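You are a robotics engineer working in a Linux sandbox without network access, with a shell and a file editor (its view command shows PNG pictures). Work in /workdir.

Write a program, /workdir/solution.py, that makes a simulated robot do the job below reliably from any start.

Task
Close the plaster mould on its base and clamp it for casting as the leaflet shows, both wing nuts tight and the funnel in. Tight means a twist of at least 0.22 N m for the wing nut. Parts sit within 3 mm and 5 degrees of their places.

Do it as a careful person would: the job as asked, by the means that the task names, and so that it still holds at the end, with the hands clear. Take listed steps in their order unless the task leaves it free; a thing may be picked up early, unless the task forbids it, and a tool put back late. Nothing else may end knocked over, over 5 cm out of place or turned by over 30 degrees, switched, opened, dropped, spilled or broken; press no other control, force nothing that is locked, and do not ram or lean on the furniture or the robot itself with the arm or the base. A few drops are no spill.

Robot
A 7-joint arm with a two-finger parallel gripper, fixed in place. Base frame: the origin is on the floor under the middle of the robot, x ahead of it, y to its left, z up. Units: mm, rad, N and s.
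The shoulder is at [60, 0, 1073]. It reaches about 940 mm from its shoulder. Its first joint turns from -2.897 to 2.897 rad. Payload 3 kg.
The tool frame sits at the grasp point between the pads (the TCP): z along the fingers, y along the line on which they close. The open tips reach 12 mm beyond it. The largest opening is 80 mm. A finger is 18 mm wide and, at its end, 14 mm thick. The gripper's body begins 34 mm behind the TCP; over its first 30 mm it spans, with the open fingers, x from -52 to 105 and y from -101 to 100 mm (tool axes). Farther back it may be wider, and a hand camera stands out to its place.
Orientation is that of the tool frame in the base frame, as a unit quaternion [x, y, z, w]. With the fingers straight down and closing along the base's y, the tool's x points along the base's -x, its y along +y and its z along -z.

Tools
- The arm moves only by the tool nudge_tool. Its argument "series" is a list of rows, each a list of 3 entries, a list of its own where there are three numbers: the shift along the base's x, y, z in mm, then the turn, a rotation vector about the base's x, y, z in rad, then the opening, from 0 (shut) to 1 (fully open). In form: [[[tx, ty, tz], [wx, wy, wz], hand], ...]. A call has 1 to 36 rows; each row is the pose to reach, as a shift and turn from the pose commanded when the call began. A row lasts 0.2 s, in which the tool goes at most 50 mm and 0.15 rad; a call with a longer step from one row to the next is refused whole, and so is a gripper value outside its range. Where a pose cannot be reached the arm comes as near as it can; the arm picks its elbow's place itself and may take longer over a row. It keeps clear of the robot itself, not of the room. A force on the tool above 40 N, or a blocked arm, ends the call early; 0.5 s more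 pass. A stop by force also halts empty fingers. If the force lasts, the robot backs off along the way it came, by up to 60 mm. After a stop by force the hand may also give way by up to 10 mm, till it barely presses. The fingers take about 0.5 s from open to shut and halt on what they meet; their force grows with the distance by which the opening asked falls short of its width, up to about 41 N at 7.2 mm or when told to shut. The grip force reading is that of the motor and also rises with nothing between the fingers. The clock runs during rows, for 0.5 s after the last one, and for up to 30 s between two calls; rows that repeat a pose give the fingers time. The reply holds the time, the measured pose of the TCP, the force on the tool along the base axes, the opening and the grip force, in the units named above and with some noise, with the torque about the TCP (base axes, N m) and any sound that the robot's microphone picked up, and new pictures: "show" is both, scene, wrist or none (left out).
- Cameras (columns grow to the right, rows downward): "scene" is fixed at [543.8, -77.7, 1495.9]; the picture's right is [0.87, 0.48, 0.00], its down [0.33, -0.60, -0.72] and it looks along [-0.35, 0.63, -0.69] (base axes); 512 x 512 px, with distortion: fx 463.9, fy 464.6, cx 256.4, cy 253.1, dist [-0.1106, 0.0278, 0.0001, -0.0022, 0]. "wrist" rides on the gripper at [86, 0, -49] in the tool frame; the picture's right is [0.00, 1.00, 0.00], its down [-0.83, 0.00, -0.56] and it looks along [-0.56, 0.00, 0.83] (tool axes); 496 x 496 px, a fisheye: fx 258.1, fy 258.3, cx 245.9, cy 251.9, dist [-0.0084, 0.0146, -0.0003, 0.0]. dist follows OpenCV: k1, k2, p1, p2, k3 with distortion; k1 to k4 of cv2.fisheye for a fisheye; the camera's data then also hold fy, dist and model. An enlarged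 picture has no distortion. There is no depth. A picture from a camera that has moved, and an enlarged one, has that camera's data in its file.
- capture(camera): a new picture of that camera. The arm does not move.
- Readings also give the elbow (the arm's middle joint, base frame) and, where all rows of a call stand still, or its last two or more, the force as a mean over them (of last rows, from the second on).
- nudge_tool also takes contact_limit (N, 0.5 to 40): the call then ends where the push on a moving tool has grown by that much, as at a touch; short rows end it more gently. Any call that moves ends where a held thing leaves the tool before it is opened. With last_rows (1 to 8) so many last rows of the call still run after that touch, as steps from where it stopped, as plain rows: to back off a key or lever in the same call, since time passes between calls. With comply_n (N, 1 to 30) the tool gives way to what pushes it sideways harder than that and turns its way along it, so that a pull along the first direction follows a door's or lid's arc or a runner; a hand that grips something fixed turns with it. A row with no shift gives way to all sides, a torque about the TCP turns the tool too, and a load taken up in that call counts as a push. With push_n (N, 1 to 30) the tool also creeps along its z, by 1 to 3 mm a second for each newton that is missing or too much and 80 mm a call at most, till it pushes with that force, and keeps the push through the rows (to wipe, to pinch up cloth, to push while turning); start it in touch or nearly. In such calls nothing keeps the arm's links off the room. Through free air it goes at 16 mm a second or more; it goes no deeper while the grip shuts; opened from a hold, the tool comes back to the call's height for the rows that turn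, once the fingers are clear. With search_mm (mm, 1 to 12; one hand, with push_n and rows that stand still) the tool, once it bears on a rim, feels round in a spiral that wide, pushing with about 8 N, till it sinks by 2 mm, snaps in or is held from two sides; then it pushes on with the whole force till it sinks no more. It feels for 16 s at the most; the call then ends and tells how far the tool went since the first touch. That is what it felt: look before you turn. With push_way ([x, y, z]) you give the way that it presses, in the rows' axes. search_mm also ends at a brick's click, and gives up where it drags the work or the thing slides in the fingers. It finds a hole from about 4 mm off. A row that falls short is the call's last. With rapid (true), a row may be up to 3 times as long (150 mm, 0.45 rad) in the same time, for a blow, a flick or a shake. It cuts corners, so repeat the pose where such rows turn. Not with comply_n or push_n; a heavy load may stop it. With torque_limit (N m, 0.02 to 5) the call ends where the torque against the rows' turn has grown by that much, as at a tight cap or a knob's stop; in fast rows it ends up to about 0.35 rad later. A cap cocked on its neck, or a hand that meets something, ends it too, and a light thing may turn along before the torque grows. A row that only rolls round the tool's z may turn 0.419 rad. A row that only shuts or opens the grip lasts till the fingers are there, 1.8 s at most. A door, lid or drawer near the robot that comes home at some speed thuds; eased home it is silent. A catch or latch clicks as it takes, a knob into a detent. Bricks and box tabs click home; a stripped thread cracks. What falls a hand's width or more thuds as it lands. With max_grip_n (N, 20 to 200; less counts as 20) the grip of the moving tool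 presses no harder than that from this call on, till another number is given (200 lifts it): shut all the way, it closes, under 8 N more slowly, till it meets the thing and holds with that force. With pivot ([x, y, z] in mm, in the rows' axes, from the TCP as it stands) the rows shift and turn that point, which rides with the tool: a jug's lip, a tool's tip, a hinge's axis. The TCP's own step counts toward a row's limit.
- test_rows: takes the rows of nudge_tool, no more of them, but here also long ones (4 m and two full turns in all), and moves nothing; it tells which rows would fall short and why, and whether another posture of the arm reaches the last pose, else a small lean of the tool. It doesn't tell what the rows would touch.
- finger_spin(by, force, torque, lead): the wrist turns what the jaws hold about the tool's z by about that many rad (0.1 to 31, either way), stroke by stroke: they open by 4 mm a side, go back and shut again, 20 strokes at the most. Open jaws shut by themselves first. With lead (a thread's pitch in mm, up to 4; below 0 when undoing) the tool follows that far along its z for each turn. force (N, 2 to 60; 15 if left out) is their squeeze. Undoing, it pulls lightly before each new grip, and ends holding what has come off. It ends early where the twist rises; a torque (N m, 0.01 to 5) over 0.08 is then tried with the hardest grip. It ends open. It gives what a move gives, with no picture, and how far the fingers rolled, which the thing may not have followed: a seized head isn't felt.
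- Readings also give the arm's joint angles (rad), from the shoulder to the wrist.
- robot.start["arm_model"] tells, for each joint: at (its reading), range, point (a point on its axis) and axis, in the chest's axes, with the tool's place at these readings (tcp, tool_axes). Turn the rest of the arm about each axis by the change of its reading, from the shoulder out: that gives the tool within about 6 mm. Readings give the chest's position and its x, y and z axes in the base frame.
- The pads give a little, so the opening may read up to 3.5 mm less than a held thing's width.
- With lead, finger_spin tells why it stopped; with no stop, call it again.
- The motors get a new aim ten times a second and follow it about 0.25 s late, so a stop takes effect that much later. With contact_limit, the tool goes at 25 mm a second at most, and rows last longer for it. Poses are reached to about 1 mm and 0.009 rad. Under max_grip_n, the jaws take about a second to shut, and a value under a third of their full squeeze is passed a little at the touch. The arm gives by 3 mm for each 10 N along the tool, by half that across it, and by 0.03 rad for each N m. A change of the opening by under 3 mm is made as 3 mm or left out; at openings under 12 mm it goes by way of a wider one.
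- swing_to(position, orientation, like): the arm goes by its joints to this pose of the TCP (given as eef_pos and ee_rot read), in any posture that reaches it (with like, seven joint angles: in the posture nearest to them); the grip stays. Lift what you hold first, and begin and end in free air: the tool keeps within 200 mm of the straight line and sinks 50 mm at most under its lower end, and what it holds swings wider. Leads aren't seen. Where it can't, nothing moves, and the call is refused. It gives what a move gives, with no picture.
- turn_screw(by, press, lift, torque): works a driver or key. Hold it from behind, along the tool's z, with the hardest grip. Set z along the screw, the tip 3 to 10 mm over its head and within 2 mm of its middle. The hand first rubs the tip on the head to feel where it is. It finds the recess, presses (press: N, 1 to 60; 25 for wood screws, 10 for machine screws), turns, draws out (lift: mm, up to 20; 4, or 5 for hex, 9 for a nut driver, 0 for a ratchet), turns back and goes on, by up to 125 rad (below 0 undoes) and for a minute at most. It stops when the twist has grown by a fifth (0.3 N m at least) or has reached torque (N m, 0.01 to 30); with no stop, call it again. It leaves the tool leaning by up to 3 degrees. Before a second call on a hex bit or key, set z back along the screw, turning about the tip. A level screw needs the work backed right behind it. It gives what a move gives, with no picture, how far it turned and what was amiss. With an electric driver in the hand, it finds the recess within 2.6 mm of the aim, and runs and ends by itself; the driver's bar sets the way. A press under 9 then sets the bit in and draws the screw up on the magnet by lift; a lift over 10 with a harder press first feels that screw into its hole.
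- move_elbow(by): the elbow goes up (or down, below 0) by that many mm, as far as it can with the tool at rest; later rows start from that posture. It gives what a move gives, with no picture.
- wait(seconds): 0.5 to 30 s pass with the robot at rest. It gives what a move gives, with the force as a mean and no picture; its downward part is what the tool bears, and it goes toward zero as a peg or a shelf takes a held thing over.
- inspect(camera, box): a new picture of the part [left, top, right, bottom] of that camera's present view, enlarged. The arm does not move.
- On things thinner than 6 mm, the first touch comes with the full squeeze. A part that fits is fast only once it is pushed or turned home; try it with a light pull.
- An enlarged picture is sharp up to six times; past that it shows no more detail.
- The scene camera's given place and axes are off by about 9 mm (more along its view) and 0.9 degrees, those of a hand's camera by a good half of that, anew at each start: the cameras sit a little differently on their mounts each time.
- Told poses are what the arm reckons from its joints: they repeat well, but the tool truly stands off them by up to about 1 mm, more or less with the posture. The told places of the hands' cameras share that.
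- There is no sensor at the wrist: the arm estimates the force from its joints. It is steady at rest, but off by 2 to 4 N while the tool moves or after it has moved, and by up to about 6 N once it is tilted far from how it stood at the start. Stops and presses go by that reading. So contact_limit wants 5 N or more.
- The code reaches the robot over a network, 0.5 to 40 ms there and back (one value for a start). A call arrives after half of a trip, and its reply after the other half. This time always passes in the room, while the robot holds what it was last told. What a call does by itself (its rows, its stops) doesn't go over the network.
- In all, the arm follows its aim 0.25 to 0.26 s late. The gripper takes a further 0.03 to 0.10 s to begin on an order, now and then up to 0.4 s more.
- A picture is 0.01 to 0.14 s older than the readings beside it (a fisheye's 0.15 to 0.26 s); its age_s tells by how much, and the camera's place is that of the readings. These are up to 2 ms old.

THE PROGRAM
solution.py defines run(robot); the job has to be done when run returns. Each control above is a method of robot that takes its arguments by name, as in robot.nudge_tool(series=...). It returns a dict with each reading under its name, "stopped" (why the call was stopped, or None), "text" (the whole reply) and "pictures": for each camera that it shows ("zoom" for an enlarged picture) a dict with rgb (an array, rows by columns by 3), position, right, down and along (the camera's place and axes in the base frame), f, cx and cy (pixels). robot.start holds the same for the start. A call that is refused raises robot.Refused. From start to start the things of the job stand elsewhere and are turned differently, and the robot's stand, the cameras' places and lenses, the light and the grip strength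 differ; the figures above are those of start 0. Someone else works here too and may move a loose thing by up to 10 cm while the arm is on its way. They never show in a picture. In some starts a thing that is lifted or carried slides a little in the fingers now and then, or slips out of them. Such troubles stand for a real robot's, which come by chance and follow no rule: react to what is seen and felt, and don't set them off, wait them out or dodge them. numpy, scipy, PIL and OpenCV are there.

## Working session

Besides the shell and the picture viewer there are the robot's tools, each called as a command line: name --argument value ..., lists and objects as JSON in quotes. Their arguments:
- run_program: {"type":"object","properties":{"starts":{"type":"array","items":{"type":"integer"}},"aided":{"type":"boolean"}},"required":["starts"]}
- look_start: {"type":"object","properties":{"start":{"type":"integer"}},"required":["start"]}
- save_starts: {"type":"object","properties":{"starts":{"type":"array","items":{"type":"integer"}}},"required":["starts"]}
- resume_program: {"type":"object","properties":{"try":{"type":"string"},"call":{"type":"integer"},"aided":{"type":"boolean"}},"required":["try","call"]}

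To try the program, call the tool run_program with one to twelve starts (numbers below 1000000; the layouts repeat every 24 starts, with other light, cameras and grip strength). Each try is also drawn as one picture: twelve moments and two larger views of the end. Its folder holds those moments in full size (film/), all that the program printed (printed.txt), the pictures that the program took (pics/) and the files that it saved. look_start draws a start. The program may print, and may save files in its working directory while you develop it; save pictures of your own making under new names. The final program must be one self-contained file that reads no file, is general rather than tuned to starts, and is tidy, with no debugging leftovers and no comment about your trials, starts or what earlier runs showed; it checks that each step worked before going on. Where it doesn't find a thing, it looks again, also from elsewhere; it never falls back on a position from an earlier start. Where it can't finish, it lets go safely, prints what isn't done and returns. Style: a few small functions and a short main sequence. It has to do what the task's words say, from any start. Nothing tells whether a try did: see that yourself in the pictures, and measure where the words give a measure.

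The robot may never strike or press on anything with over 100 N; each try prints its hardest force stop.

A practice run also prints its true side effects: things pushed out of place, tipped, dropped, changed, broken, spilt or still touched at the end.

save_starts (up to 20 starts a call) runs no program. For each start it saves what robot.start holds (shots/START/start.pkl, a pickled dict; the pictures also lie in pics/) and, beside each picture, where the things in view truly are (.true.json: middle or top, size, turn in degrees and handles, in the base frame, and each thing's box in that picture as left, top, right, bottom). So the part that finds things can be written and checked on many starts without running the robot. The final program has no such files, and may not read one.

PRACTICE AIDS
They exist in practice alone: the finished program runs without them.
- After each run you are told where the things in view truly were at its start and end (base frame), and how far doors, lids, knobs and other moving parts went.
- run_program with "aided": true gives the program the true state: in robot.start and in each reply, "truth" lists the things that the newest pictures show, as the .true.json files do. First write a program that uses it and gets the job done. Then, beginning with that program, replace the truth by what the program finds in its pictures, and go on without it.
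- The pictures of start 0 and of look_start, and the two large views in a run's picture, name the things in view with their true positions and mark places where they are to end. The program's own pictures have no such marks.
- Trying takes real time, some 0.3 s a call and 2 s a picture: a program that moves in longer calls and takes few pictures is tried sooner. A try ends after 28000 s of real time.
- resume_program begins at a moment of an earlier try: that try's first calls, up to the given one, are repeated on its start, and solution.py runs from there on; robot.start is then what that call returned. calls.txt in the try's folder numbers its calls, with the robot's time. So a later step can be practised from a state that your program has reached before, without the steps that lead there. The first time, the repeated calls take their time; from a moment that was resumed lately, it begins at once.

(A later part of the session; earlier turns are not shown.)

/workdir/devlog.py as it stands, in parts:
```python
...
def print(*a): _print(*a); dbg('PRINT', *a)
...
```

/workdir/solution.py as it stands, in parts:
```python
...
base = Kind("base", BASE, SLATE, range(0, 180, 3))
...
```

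run_program --starts '[720,722,724,726,728,730,732,734,736,738,740,742]'

```text
start 720: the program ran to its end; ended at 1084 s after 552 calls; force stops 0; side effects: none; picture: runs/070_start720/film.png
truly, at the start (base frame, mm): plaster foot plug middle [211.0, 754.0, 761.0], turned 126.0 degrees; plaster mould half middle [134.0, 823.0, 802.0], turned -173.0 degrees; plaster mould half middle [542.0, 385.0, 802.0], turned 162.0 degrees; mould yoke middle [319.0, 344.0, 773.0], turned -7.0 degrees; mould yoke middle [403.0, 405.0, 773.0], turned 25.0 degrees; plaster collar middle [-13.0, 642.0, 763.0], turned 72.0 degrees; clamp bar middle [139.0, 497.0, 758.0], turned -46.0 degrees; slip funnel middle [51.0, 730.0, 788.0], turned 148.0 degrees; wing nut middle [104.0, 697.0, 791.0], turned 58.0 degrees; wing nut middle [144.0, 671.0, 791.0], turned 58.0 degrees; casting base middle [255.0, 566.0, 835.0], turned -45.0 degrees; leaflet middle [471.0, 782.0, 883.0], turned -45.0 degrees; blue picture tile middle [580.0, 212.0, 757.0], turned -140.0 degrees; funnel rest middle [94.0, 703.0, 768.0], turned -32.0 degrees
truly, at the end (base frame, mm): plaster mould half middle [242.0, 554.0, 820.0], turned 135.0 degrees; plaster mould half middle [268.0, 580.0, 820.0], turned -45.0 degrees; mould yoke middle [283.0, 537.0, 864.0], turned 135.0 degrees; mould yoke middle [227.0, 596.0, 864.0], turned -45.0 degrees; plaster collar middle [255.0, 566.0, 881.0], turned 27.0 degrees; clamp bar middle [255.0, 567.0, 902.0], turned -45.0 degrees; slip funnel middle [256.0, 566.0, 918.0], turned 134.0 degrees; wing nut middle [200.0, 621.0, 921.0], turned 14.0 degrees; wing nut middle [309.0, 510.0, 921.0], turned -106.0 degrees; casting base middle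 [255.0, 566.0, 835.0], turned -45.0 degrees; funnel rest middle [94.0, 704.0, 768.0], turned -32.0 degrees; leaflet middle [471.0, 782.0, 883.0], turned -45.0 degrees
truly, parts that move: spares box back clip turns from 0 (shut) to 120 (open) degrees: 0 at the start, 0 to 0 on the way, 0 at the end
The mould is closed and clamped, and the funnel is in.

start 722: the program ran to its end; ended at 1050 s after 538 calls; force stops 0; side effects: none; picture: runs/070_start722/film.png
truly, at the start (base frame, mm): plaster foot plug middle [437.0, 655.0, 761.0], turned 164.0 degrees; plaster mould half middle [226.0, 834.0, 802.0], turned 44.0 degrees; plaster mould half middle [518.0, 478.0, 802.0], turned -64.0 degrees; mould yoke middle [493.0, 294.0, 773.0], turned -86.0 degrees; mould yoke middle [431.0, 390.0, 773.0], turned 33.0 degrees; plaster collar middle [181.0, 521.0, 763.0], turned 145.0 degrees; clamp bar middle [293.0, 383.0, 758.0], turned -50.0 degrees; slip funnel middle [114.0, 750.0, 788.0], turned 125.0 degrees; wing nut middle [150.0, 700.0, 791.0], turned 35.0 degrees; wing nut middle [178.0, 661.0, 791.0], turned 35.0 degrees
truly, at the end (base frame, mm): plaster mould half middle [338.0, 579.0, 820.0], turned -45.0 degrees; plaster mould half middle [311.0, 553.0, 820.0], turned 135.0 degrees; mould yoke middle [354.0, 536.0, 864.0], turned -45.0 degrees; mould yoke middle [296.0, 594.0, 864.0], turned -45.0 degrees; plaster collar middle [325.0, 566.0, 881.0], turned 55.0 degrees; clamp bar middle [325.0, 567.0, 902.0], turned -45.0 degrees; slip funnel middle [326.0, 567.0, 918.0], turned -47.0 degrees; wing nut middle [270.0, 621.0, 921.0], turned -174.0 degrees; wing nut middle [380.0, 510.0, 921.0], turned -98.0 degrees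; casting base middle [325.0, 566.0, 835.0], turned -45.0 degrees; funnel rest middle [143.0, 709.0, 768.0], turned -55.0 degrees; leaflet middle [505.0, 824.0, 883.0], turned -45.0 degrees
truly, parts that move: spares box back clip turns from 0 (shut) to 120 (open) degrees: 0 at the start, 0 to 0 on the way, 0 at the end; rib box back clip turns from 0 (shut) to 120 (open) degrees: 0 at the start, 0 to 0 on the way, 0 at the end
The mould is closed and clamped, and the funnel is in.

start 724: the program ran to its end; ended at 1114 s after 587 calls; force stops 0; side effects: none; picture: runs/070_start724/film.png
truly, at the start (base frame, mm): plaster foot plug middle [168.0, 567.0, 761.0], turned 150.0 degrees; plaster mould half middle [235.0, 784.0, 802.0], turned -72.0 degrees; plaster mould half middle [662.0, 341.0, 802.0], turned -54.0 degrees; mould yoke middle [452.0, 352.0, 773.0], turned 14.0 degrees; mould yoke middle [577.0, 449.0, 773.0], turned 160.0 degrees; plaster collar middle [61.0, 653.0, 763.0], turned 34.0 degrees; clamp bar middle [280.0, 427.0, 758.0], turned -40.0 degrees; slip funnel middle [134.0, 729.0, 788.0], turned 142.0 degrees; wing nut middle [183.0, 691.0, 791.0], turned 52.0 degrees; wing nut middle [221.0, 661.0, 791.0], turned 52.0 degrees; casting base middle [361.0, 530.0, 835.0], turned -45.0 degrees
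truly, at the end (base frame, mm): plaster mould half middle [348.0, 518.0, 820.0], turned 135.0 degrees; plaster mould half middle [375.0, 544.0, 820.0], turned -45.0 degrees; mould yoke middle [390.0, 502.0, 864.0], turned -45.0 degrees; mould yoke middle [333.0, 560.0, 864.0], turned -45.0 degrees; plaster collar middle [361.0, 531.0, 881.0], turned -176.0 degrees; clamp bar middle [361.0, 531.0, 902.0], turned -45.0 degrees; slip funnel middle [361.0, 531.0, 918.0], turned 141.0 degrees; wing nut middle [306.0, 586.0, 921.0], turned 71.0 degrees; wing nut middle [415.0, 475.0, 921.0], turned 62.0 degrees; casting base middle [361.0, 531.0, 835.0], turned -45.0 degrees; funnel rest middle [173.0, 698.0, 768.0], turned -38.0 degrees; leaflet middle [558.0, 786.0, 883.0], turned -48.0 degrees
truly, parts that move: spares box back clip turns from 0 (shut) to 120 (open) degrees: 0 at the start, 0 to 0 on the way, 0 at the end; tool box back clip turns from 0 (shut) to 120 (open) degrees: 0 at the start, 0 to 0 on the way, 0 at the end
Trouble: the part slipped out of the fingers.
The mould is closed and clamped, and the funnel is in.

start 726: the program ran to its end; ended at 1010 s after 521 calls; force stops 0; side effects: none; picture: runs/070_start726/film.png
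truly, at the start (base frame, mm): plaster foot plug middle [257.0, 572.0, 761.0], turned -49.0 degrees; plaster mould half middle [299.0, 846.0, 802.0], turned 165.0 degrees; plaster mould half middle [674.0, 492.0, 802.0], turned 110.0 degrees; mould yoke middle [601.0, 365.0, 773.0], turned 135.0 degrees; mould yoke middle [504.0, 418.0, 773.0], turned 45.0 degrees; plaster collar middle [107.0, 645.0, 763.0], turned -101.0 degrees; clamp bar middle [396.0, 436.0, 758.0], turned -56.0 degrees; slip funnel middle [211.0, 732.0, 788.0], turned 134.0 degrees; wing nut middle [254.0, 687.0, 791.0], turned 44.0 degrees; wing nut middle [288.0, 653.0, 791.0], turned 44.0 degrees
truly, at the end (base frame, mm): plaster mould half middle [444.0, 616.0, 820.0], turned -45.0 degrees; plaster mould half middle [418.0, 589.0, 820.0], turned 135.0 degrees; mould yoke middle [403.0, 631.0, 864.0], turned 135.0 degrees; mould yoke middle [460.0, 573.0, 864.0], turned -45.0 degrees; plaster collar middle [432.0, 602.0, 881.0], turned -131.0 degrees; clamp bar middle [432.0, 602.0, 902.0], turned -45.0 degrees; slip funnel middle [432.0, 602.0, 918.0], turned 134.0 degrees; wing nut middle [376.0, 656.0, 921.0], turned 70.0 degrees; wing nut middle [486.0, 545.0, 921.0], turned -95.0 degrees; casting base middle [431.0, 601.0, 835.0], turned -45.0 degrees; funnel rest middle [246.0, 696.0, 768.0], turned -46.0 degrees; leaflet middle [661.0, 807.0, 883.0], turned -43.0 degrees
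truly, parts that move: spares box back clip turns from 0 (shut) to 120 (open) degrees: 0 at the start, 0 to 0 on the way, 0 at the end
The mould is closed and clamped, and the funnel is in.

start 728: the program ran to its end; ended at 1132 s after 579 calls; force stops 0; side effects: none; picture: runs/070_start728/film.png
truly, at the start (base frame, mm): plaster foot plug middle [211.0, 802.0, 761.0], turned 19.0 degrees; plaster mould half middle [303.0, 721.0, 802.0], turned 150.0 degrees; plaster mould half middle [513.0, 435.0, 802.0], turned -108.0 degrees; mould yoke middle [560.0, 307.0, 773.0], turned 149.0 degrees; mould yoke middle [595.0, 507.0, 773.0], turned -109.0 degrees; plaster collar middle [143.0, 579.0, 763.0], turned -97.0 degrees; clamp bar middle [285.0, 429.0, 758.0], turned -47.0 degrees; slip funnel middle [133.0, 727.0, 788.0], turned 138.0 degrees; wing nut middle [179.0, 686.0, 791.0], turned 48.0 degrees; wing nut middle [214.0, 654.0, 791.0], turned 48.0 degrees; casting base middle [361.0, 530.0, 835.0], turned -45.0 degrees; funnel rest middle [170.0, 694.0, 768.0], turned -42.0 degrees
truly, at the end (base frame, mm): plaster mould half middle [373.0, 545.0, 820.0], turned -45.0 degrees; plaster mould half middle [347.0, 518.0, 820.0], turned 135.0 degrees; mould yoke middle [390.0, 502.0, 864.0], turned -45.0 degrees; mould yoke middle [332.0, 560.0, 864.0], turned 135.0 degrees; plaster collar middle [361.0, 531.0, 881.0], turned -142.0 degrees; clamp bar middle [360.0, 530.0, 902.0], turned -45.0 degrees; slip funnel middle [360.0, 529.0, 918.0], turned 145.0 degrees; wing nut middle [306.0, 586.0, 921.0], turned -132.0 degrees; wing nut middle [415.0, 475.0, 921.0], turned -99.0 degrees; casting base middle [360.0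, 530.0, 835.0], turned -45.0 degrees; funnel rest middle [170.0, 694.0, 768.0], turned -42.0 degrees; leaflet middle [572.0, 781.0, 883.0], turned -47.0 degrees
truly, parts that move: spares box back clip turns from 0 (shut) to 120 (open) degrees: 0 at the start, 0 to 0 on the way, 0 at the end; tool box back clip turns from 0 (shut) to 120 (open) degrees: 0 at the start, 0 to 0 on the way, 0 at the end
The mould is closed and clamped, and the funnel is in.

start 730: the program ran to its end; ended at 1179 s after 603 calls; force stops 0; side effects: none; picture: runs/070_start730/film.png
truly, at the start (base frame, mm): plaster foot plug middle [240.0, 768.0, 761.0], turned -28.0 degrees; plaster mould half middle [345.0, 700.0, 802.0], turned 70.0 degrees; plaster mould half middle [694.0, 450.0, 802.0], turned 26.0 degrees; mould yoke middle [522.0, 400.0, 773.0], turned -79.0 degrees; mould yoke middle [548.0, 234.0, 773.0], turned 76.0 degrees; plaster collar middle [105.0, 663.0, 763.0], turned -122.0 degrees; clamp bar middle [342.0, 344.0, 758.0], turned 143.0 degrees; slip funnel middle [219.0, 680.0, 788.0], turned 131.0 degrees; wing nut middle [260.0, 634.0, 791.0], turned 41.0 degrees; wing nut middle [292.0, 598.0, 791.0], turned 41.0 degrees; casting base middle [396.0, 495.0, 835.0], turned -45.0 degrees; funnel rest middle [252.0, 643.0, 768.0], turned -49.0 degrees; leaflet middle [570.0, 751.0, 883.0], turned -52.0 degrees
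truly, at the end (base frame, mm): plaster mould half middle [383.0, 482.0, 820.0], turned 135.0 degrees; plaster mould half middle [409.0, 509.0, 820.0], turned -45.0 degrees; mould yoke middle [367.0, 525.0, 864.0], turned -45.0 degrees; mould yoke middle [426.0, 467.0, 864.0], turned -45.0 degrees; plaster collar middle [396.0, 495.0, 881.0], turned -139.0 degrees; clamp bar middle [397.0, 495.0, 902.0], turned 135.0 degrees; slip funnel middle [397.0, 495.0, 918.0], turned -45.0 degrees; wing nut middle [451.0, 440.0, 921.0], turned 164.0 degrees; wing nut middle [341.0, 550.0, 921.0], turned -104.0 degrees; casting base middle [396.0, 495.0, 835.0], turned -45.0 degrees; funnel rest middle [252.0, 643.0, 768.0], turned -49.0 degrees; leaflet middle [570.0, 751.0, 883.0], turned -52.0 degrees
truly, parts that move: spares box back clip turns from 0 (shut) to 120 (open) degrees: 0 at the start, 0 to 0 on the way, 0 at the end; roller box back clip turns from 0 (shut) to 120 (open) degrees: 0 at the start, 0 to 0 on the way, 0 at the end
The mould is closed and clamped, and the funnel is in.

start 732: the program ran to its end; ended at 1028 s after 539 calls; force stops 0; side effects: none; picture: runs/070_start732/film.png
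truly, at the start (base frame, mm): plaster foot plug middle [456.0, 412.0, 761.0], turned -40.0 degrees; plaster mould half middle [314.0, 833.0, 802.0], turned -75.0 degrees; plaster mould half middle [694.0, 499.0, 802.0], turned -9.0 degrees; mould yoke middle [580.0, 545.0, 773.0], turned 117.0 degrees; mould yoke middle [541.0, 299.0, 773.0], turned 11.0 degrees; plaster collar middle [191.0, 712.0, 763.0], turned 139.0 degrees; clamp bar middle [336.0, 495.0, 758.0], turned -33.0 degrees; slip funnel middle [227.0, 789.0, 788.0], turned 138.0 degrees; wing nut middle [273.0, 748.0, 791.0], turned 48.0 degrees; wing nut middle [309.0, 715.0, 791.0], turned 48.0 degrees; casting base middle [431.0, 601.0, 835.0], turned -45.0 degrees; funnel rest middle [264.0, 756.0, 768.0], turned -42.0 degrees
truly, at the end (base frame, mm): plaster mould half middle [419.0, 588.0, 820.0], turned 135.0 degrees; plaster mould half middle [445.0, 614.0, 820.0], turned -45.0 degrees; mould yoke middle [404.0, 630.0, 864.0], turned -45.0 degrees; mould yoke middle [461.0, 572.0, 864.0], turned -45.0 degrees; plaster collar middle [433.0, 601.0, 881.0], turned -100.0 degrees; clamp bar middle [432.0, 601.0, 902.0], turned -45.0 degrees; slip funnel middle [432.0, 601.0, 918.0], turned 134.0 degrees; wing nut middle [486.0, 546.0, 921.0], turned 69.0 degrees; wing nut middle [377.0, 657.0, 921.0], turned -103.0 degrees; casting base middle [432.0, 601.0, 835.0], turned -45.0 degrees; funnel rest middle [264.0, 755.0, 768.0], turned -42.0 degrees; leaflet middle [654.0, 811.0, 883.0], turned -52.0 degrees
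truly, parts that move: spares box back clip turns from 0 (shut) to 120 (open) degrees: 0 at the start, 0 to 0 on the way, 0 at the end
The mould is closed and clamped, and the funnel is in.

start 734: the program ran to its end; ended at 1004 s after 537 calls; force stops 0; side effects: none; picture: runs/070_start734/film.png
truly, at the start (base frame, mm): plaster foot plug middle [61.0, 585.0, 761.0], turned 160.0 degrees; plaster mould half middle [422.0, 607.0, 802.0], turned -49.0 degrees; plaster mould half middle [420.0, 475.0, 802.0], turned -79.0 degrees; mould yoke middle [310.0, 371.0, 773.0], turned 152.0 degrees; mould yoke middle [221.0, 337.0, 773.0], turned -132.0 degrees; plaster collar middle [-29.0, 643.0, 763.0], turned 130.0 degrees; clamp bar middle [170.0, 453.0, 758.0], turned -45.0 degrees; slip funnel middle [36.0, 737.0, 788.0], turned 140.0 degrees; wing nut middle [84.0, 697.0, 791.0], turned 50.0 degrees; wing nut middle [121.0, 666.0, 791.0], turned 50.0 degrees; red picture tile middle [516.0, 141.0, 757.0], turned 140.0 degrees; blue picture tile middle [580.0, 212.0, 757.0], turned -140.0 degrees; casting base middle [255.0, 566.0, 835.0], turned -45.0 degrees; orange picture tile middle [587.0, 78.0, 757.0], turned 55.0 degrees
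truly, at the end (base frame, mm): plaster mould half middle [241.0, 553.0, 820.0], turned 135.0 degrees; plaster mould half middle [268.0, 580.0, 820.0], turned -45.0 degrees; mould yoke middle [283.0, 538.0, 864.0], turned -44.0 degrees; mould yoke middle [226.0, 595.0, 864.0], turned 135.0 degrees; plaster collar middle [255.0, 566.0, 881.0], turned 54.0 degrees; clamp bar middle [255.0, 567.0, 902.0], turned -46.0 degrees; slip funnel middle [255.0, 566.0, 918.0], turned 134.0 degrees; wing nut middle [200.0, 621.0, 921.0], turned 85.0 degrees; wing nut middle [309.0, 510.0, 921.0], turned -103.0 degrees; casting base middle [255.0, 566.0, 835.0], turned -45.0 degrees; funnel rest middle [75.0, 705.0, 768.0], turned -40.0 degrees; leaflet middle [491.0, 762.0, 883.0], turned -46.0 degrees
truly, parts that move: spares box back clip turns from 0 (shut) to 120 (open) degrees: 0 at the start, 0 to 0 on the way, 0 at the end
The mould is closed and clamped, and the funnel is in.

start 736: the program ran to its end; ended at 1041 s after 543 calls; force stops 0; side effects: none; picture: runs/070_start736/film.png
truly, at the start (base frame, mm): plaster foot plug middle [397.0, 785.0, 761.0], turned -106.0 degrees; plaster mould half middle [282.0, 801.0, 802.0], turned -150.0 degrees; plaster mould half middle [569.0, 553.0, 802.0], turned 55.0 degrees; mould yoke middle [344.0, 415.0, 773.0], turned -131.0 degrees; mould yoke middle [453.0, 438.0, 773.0], turned 28.0 degrees; plaster collar middle [121.0, 651.0, 763.0], turned 178.0 degrees; clamp bar middle [566.0, 326.0, 758.0], turned 16.0 degrees; slip funnel middle [132.0, 786.0, 788.0], turned 144.0 degrees; wing nut middle [182.0, 750.0, 791.0], turned 54.0 degrees; wing nut middle [221.0, 721.0, 791.0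], turned 54.0 degrees; red picture tile middle [622.0, 177.0, 757.0], turned 140.0 degrees; blue picture tile middle [686.0, 247.0, 757.0], turned -140.0 degrees; orange picture tile middle [693.0, 113.0, 757.0], turned 55.0 degrees; yellow picture tile middle [820.0, 240.0, 757.0], turned 125.0 degrees
truly, at the end (base frame, mm): plaster mould half middle [373.0, 615.0, 820.0], turned -45.0 degrees; plaster mould half middle [347.0, 588.0, 820.0], turned 135.0 degrees; mould yoke middle [332.0, 630.0, 864.0], turned 135.0 degrees; mould yoke middle [389.0, 572.0, 864.0], turned -45.0 degrees; plaster collar middle [361.0, 601.0, 881.0], turned 88.0 degrees; clamp bar middle [360.0, 602.0, 902.0], turned -45.0 degrees; slip funnel middle [361.0, 601.0, 918.0], turned 134.0 degrees; wing nut middle [306.0, 656.0, 921.0], turned 71.0 degrees; wing nut middle [415.0, 545.0, 921.0], turned 67.0 degrees; casting base middle [361.0, 601.0, 835.0], turned -45.0 degrees; funnel rest middle [173.0, 757.0, 768.0], turned -36.0 degrees; leaflet middle [566.0, 847.0, 883.0], turned -48.0 degrees
truly, parts that move: spares box back clip turns from 0 (shut) to 120 (open) degrees: 0 at the start, 0 to 0 on the way, 0 at the end; tool box back clip turns from 0 (shut) to 120 (open) degrees: 0 at the start, 0 to 0 on the way, 0 at the end
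The mould is closed and clamped, and the funnel is in.

start 738: the program ran to its end; ended at 1088 s after 541 calls; force stops 0; side effects: none; picture: runs/070_start738/film.png
truly, at the start (base frame, mm): plaster foot plug middle [216.0, 679.0, 761.0], turned -134.0 degrees; plaster mould half middle [338.0, 849.0, 802.0], turned -168.0 degrees; plaster mould half middle [572.0, 548.0, 802.0], turned -127.0 degrees; mould yoke middle [518.0, 458.0, 773.0], turned 54.0 degrees; mould yoke middle [437.0, 395.0, 773.0], turned -68.0 degrees; plaster collar middle [101.0, 745.0, 763.0], turned -3.0 degrees; clamp bar middle [292.0, 541.0, 758.0], turned 150.0 degrees; slip funnel middle [193.0, 812.0, 788.0], turned 147.0 degrees; wing nut middle [245.0, 778.0, 791.0], turned 57.0 degrees; wing nut middle [285.0, 752.0, 791.0], turned 57.0 degrees; red picture tile middle [658.0, 212.0, 757.0], turned 140.0 degrees; orange picture tile middle [728.0, 148.0, 757.0], turned 55.0 degrees; blue picture tile middle [721.0, 283.0, 757.0], turned -140.0 degrees
truly, at the end (base frame, mm): plaster mould half middle [383.0, 624.0, 820.0], turned 135.0 degrees; plaster mould half middle [409.0, 650.0, 820.0], turned -45.0 degrees; mould yoke middle [425.0, 608.0, 864.0], turned 136.0 degrees; mould yoke middle [368.0, 666.0, 864.0], turned 134.0 degrees; plaster collar middle [397.0, 636.0, 881.0], turned -49.0 degrees; clamp bar middle [397.0, 636.0, 902.0], turned 135.0 degrees; slip funnel middle [396.0, 636.0, 918.0], turned 134.0 degrees; wing nut middle [341.0, 692.0, 921.0], turned -113.0 degrees; wing nut middle [451.0, 581.0, 921.0], turned 67.0 degrees; casting base middle [396.0, 636.0, 835.0], turned -45.0 degrees; funnel rest middle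 [235.0, 784.0, 768.0], turned -33.0 degrees; leaflet middle [598.0, 908.0, 883.0], turned -50.0 degrees
truly, parts that move: spares box back clip turns from 0 (shut) to 120 (open) degrees: 0 at the start, 0 to 0 on the way, 0 at the end
The mould is closed and clamped, and the funnel is in.

start 740: the program ran to its end; ended at 1074 s after 540 calls; force stops 0; side effects: none; picture: runs/070_start740/film.png
truly, at the start (base frame, mm): plaster foot plug middle [134.0, 559.0, 761.0], turned 58.0 degrees; plaster mould half middle [237.0, 762.0, 802.0], turned -43.0 degrees; plaster mould half middle [464.0, 476.0, 802.0], turned -152.0 degrees; mould yoke middle [494.0, 293.0, 773.0], turned 64.0 degrees; mould yoke middle [369.0, 327.0, 773.0], turned 48.0 degrees; plaster collar middle [24.0, 683.0, 763.0], turned 152.0 degrees; clamp bar middle [249.0, 458.0, 758.0], turned -46.0 degrees; slip funnel middle [112.0, 772.0, 788.0], turned 120.0 degrees; wing nut middle [142.0, 718.0, 791.0], turned 30.0 degrees; wing nut middle [166.0, 676.0, 791.0], turned 30.0 degrees; casting base middle [325.0, 566.0, 835.0], turned -45.0 degrees
truly, at the end (base frame, mm): plaster mould half middle [312.0, 553.0, 820.0], turned 134.0 degrees; plaster mould half middle [339.0, 579.0, 820.0], turned -46.0 degrees; mould yoke middle [355.0, 537.0, 864.0], turned -46.0 degrees; mould yoke middle [297.0, 595.0, 864.0], turned 134.0 degrees; plaster collar middle [325.0, 566.0, 881.0], turned 58.0 degrees; clamp bar middle [326.0, 566.0, 902.0], turned 134.0 degrees; slip funnel middle [325.0, 565.0, 918.0], turned -48.0 degrees; wing nut middle [379.0, 509.0, 921.0], turned 74.0 degrees; wing nut middle [271.0, 622.0, 921.0], turned 179.0 degrees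; casting base middle [325.0, 565.0, 835.0], turned -46.0 degrees; leaflet middle [466.0, 770.0, 883.0], turned -48.0 degrees; funnel rest middle [136.0, 728.0, 768.0], turned -60.0 degrees
truly, parts that move: spares box back clip turns from 0 (shut) to 120 (open) degrees: 0 at the start, 0 to 0 on the way, 0 at the end
Trouble: the part slipped out of the fingers.
The mould is closed and clamped, and the funnel is in.

start 742: the program ran to its end; ended at 1077 s after 551 calls; force stops 0; side effects: none; picture: runs/070_start742/film.png
truly, at the start (base frame, mm): plaster foot plug middle [880.0, 341.0, 761.0], turned -175.0 degrees; plaster mould half middle [873.0, 134.0, 802.0], turned 100.0 degrees; plaster mould half middle [844.0, -70.0, 802.0], turned -109.0 degrees; mould yoke middle [755.0, -181.0, 773.0], turned -92.0 degrees; mould yoke middle [652.0, -51.0, 773.0], turned -5.0 degrees; plaster collar middle [621.0, 314.0, 763.0], turned 23.0 degrees; clamp bar middle [592.0, 156.0, 758.0], turned -86.0 degrees; slip funnel middle [739.0, 419.0, 788.0], turned 90.0 degrees; wing nut middle [739.0, 357.0, 791.0], turned 0.0 degrees; wing nut middle [739.0, 309.0, 791.0], turned 0.0 degrees
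truly, at the end (base frame, mm): plaster mould half middle [749.0, 120.0, 820.0], turned -90.0 degrees; plaster mould half middle [712.0, 120.0, 820.0], turned 89.0 degrees; mould yoke middle [731.0, 79.0, 864.0], turned 90.0 degrees; mould yoke middle [731.0, 161.0, 864.0], turned 90.0 degrees; plaster collar middle [731.0, 120.0, 881.0], turned -37.0 degrees; clamp bar middle [731.0, 120.0, 902.0], turned -90.0 degrees; slip funnel middle [731.0, 121.0, 918.0], turned 89.0 degrees; wing nut middle [730.0, 198.0, 921.0], turned 127.0 degrees; wing nut middle [730.0, 42.0, 921.0], turned -140.0 degrees; casting base middle [730.0, 120.0, 835.0], turned -90.0 degrees; leaflet middle [1024.0, 126.0, 883.0], turned -90.0 degrees; funnel rest middle [739.0, 369.0, 768.0], turned -90.0 degrees
truly, parts that move: spares box back clip turns from 0 (shut) to 120 (open) degrees: 0 at the start, 0 to 0 on the way, 0 at the end; tool box back clip turns from 0 (shut) to 120 (open) degrees: 0 at the start, 0 to 0 on the way, 0 at the end
The mould is closed and clamped, and the funnel is in.
```

```bash
cd /workdir && md5sum solution.py && ls runs/070_start740 && for s in 724 740; do echo "== $s"; cat runs/070_start$s/printed.txt; grep -n -i "left the tool\|thud" runs/070_start$s/calls.txt | head; done; ls -d runs/*_start260 runs/*_start500 runs/*_start20 2>/dev/null; grep -rh -o '"leaflet[^}]*' shots/20/pics/*.true.json 2>/dev/null | head -3
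```

```text
42aa5ff5cf8cb8271e0bd88bdb319ace  solution.py
calls.txt
film
film.png
pics
printed.txt
solution.py
== 724
Trouble: the part slipped out of the fingers.
The mould is closed and clamped, and the funnel is in.
== 740
Trouble: the part slipped out of the fingers.
The mould is closed and clamped, and the funnel is in.
runs/035_start20
runs/056_start260
runs/057_start500
```

View /workdir/runs/070_start740/film.png

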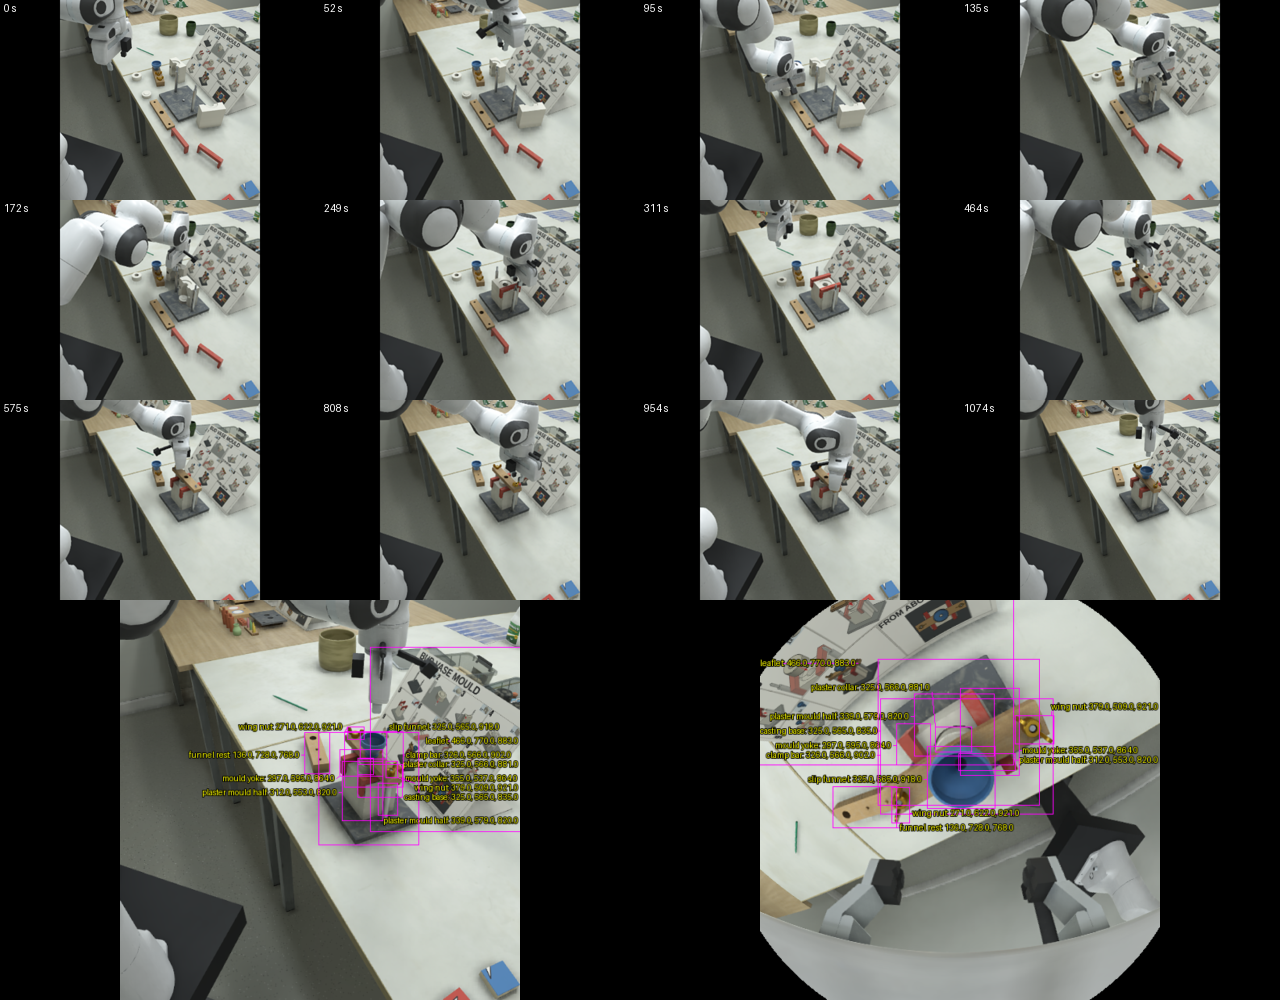

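View /workdir/runs/070_start724/film.png

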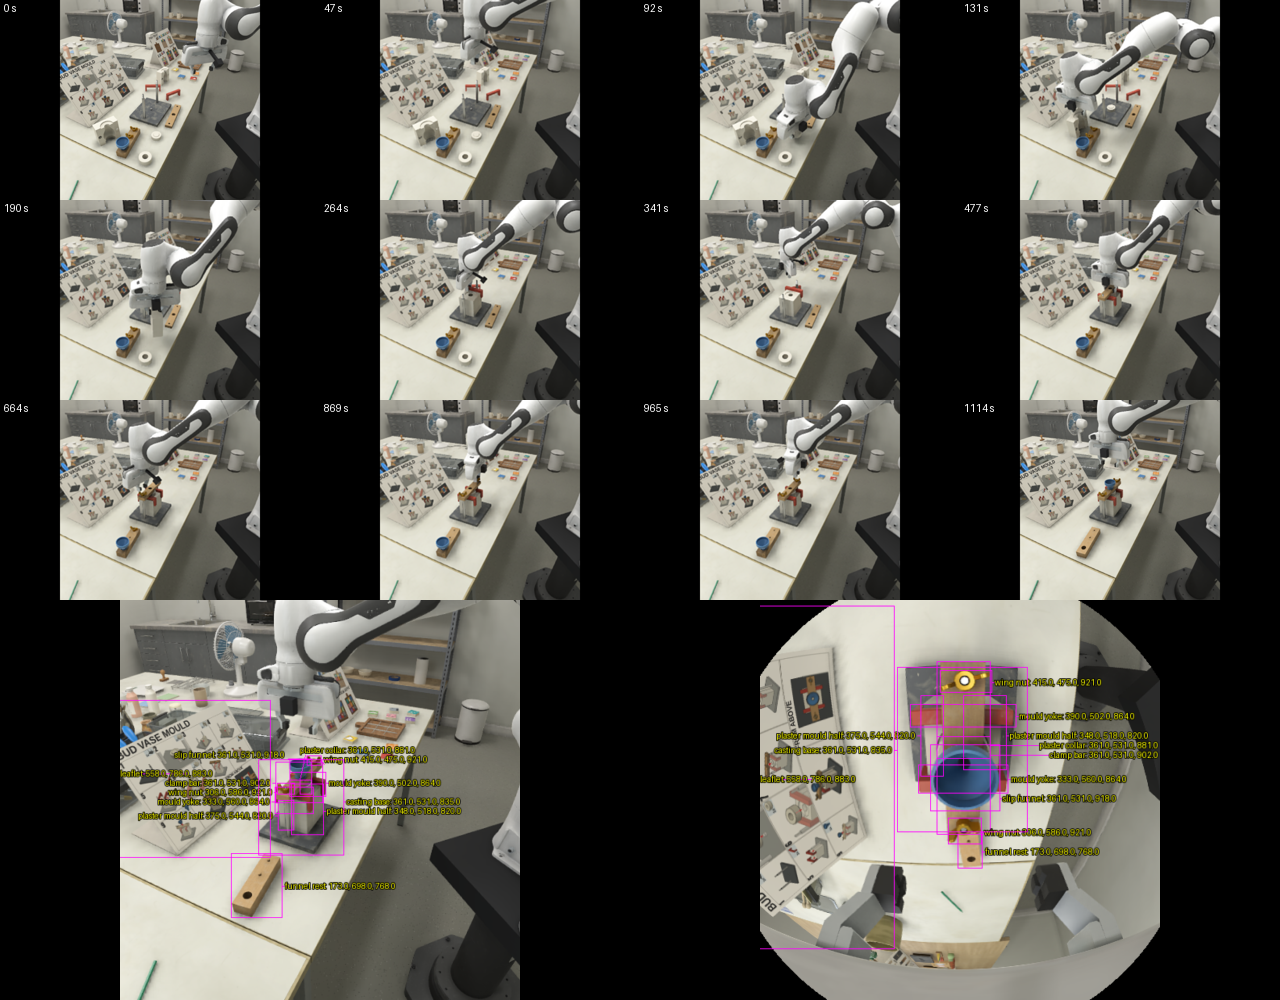

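```bash
cd /workdir && cat > /tmp/chk.py <<'EOF'
import numpy as np
# base(x,y,turn); halves; yokes; collar; bar; funnel; nuts  (true end values of run 070)
D={
720:((255,566,-45),[(242,554,135),(268,580,-45)],[(283,537,135),(227,596,-45)],(255,566),(255,567,-45),(256,566),[(200,621),(309,510)]),
722:((325,566,-45),[(338,579,-45),(311,553,135)],[(354,536,-45),(296,594,-45)],(325,566),(325,567,-45),(326,567),[(270,621),(380,510)]),
724:((361,531,-45),[(348,518,135),(375,544,-45)],[(390,502,-45),(333,560,-45)],(361,531),(361,531,-45),(361,531),[(306,586),(415,475)]),
726:((431,601,-45),[(444,616,-45),(418,589,135)],[(403,631,135),(460,573,-45)],(432,602),(432,602,-45),(432,602),[(376,656),(486,545)]),
728:((360,530,-45),[(373,545,-45),(347,518,135)],[(390,502,-45),(332,560,135)],(361,531),(360,530,-45),(360,529),[(306,586),(415,475)]),
730:((396,495,-45),[(383,482,135),(409,509,-45)],[(367,525,-45),(426,467,-45)],(396,495),(397,495,135),(397,495),[(451,440),(341,550)]),
732:((432,601,-45),[(419,588,135),(445,614,-45)],[(404,630,-45),(461,572,-45)],(433,601),(432,601,-45),(432,601),[(486,546),(377,657)]),
734:((255,566,-45),[(241,553,135),(268,580,-45)],[(283,538,-44),(226,595,135)],(255,566),(255,567,-46),(255,566),[(200,621),(309,510)]),
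736:((361,601,-45),[(373,615,-45),(347,588,135)],[(332,630,135),(389,572,-45)],(361,601),(360,602,-45),(361,601),[(306,656),(415,545)]),
738:((396,636,-45),[(383,624,135),(409,650,-45)],[(425,608,136),(368,666,134)],(397,636),(397,636,135),(396,636),[(341,692),(451,581)]),
740:((325,565,-46),[(312,553,134),(339,579,-46)],[(355,537,-46),(297,595,134)],(325,566),(326,566,134),(325,565),[(379,509),(271,622)]),
742:((730,120,-90),[(749,120,-90),(712,120,89)],[(731,79,90),(731,161,90)],(731,120),(731,120,-90),(731,121),[(730,198),(730,42)])}
for s,(b,h,y,c,bar,f,n) in D.items():
    a=np.radians(b[2]);R=np.array([[np.cos(a),np.sin(a)],[-np.sin(a),np.cos(a)]])
    loc=lambda p:abs(R@(np.array(p[:2],float)-b[:2]))
    e=[np.linalg.norm(loc(p)-t) for ps,t in ((h,(0,18.5)),(y,(41,0)),([c,bar,f],(0,0)),(n,(78,0))) for p in ps]
    t=[abs((p[2]-b[2]+90)%180-90) for p in h+y+[bar]]
    print(s,'worst shift %.1f mm, worst turn %d deg'%(max(e),max(t)))
EOF
python /tmp/chk.py; cmp solution.py runs/070_start742/solution.py && echo "solution.py is the file that ran"
```

```text
720 worst shift 1.4 mm, worst turn 0 deg
722 worst shift 1.4 mm, worst turn 0 deg
724 worst shift 1.4 mm, worst turn 0 deg
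726 worst shift 1.9 mm, worst turn 0 deg
728 worst shift 1.9 mm, worst turn 0 deg
730 worst shift 1.4 mm, worst turn 0 deg
732 worst shift 1.2 mm, worst turn 0 deg
734 worst shift 1.4 mm, worst turn 1 deg
736 worst shift 1.4 mm, worst turn 0 deg
738 worst shift 1.4 mm, worst turn 1 deg
740 worst shift 2.1 mm, worst turn 0 deg
742 worst shift 1.4 mm, worst turn 1 deg
solution.py is the file that ran
```

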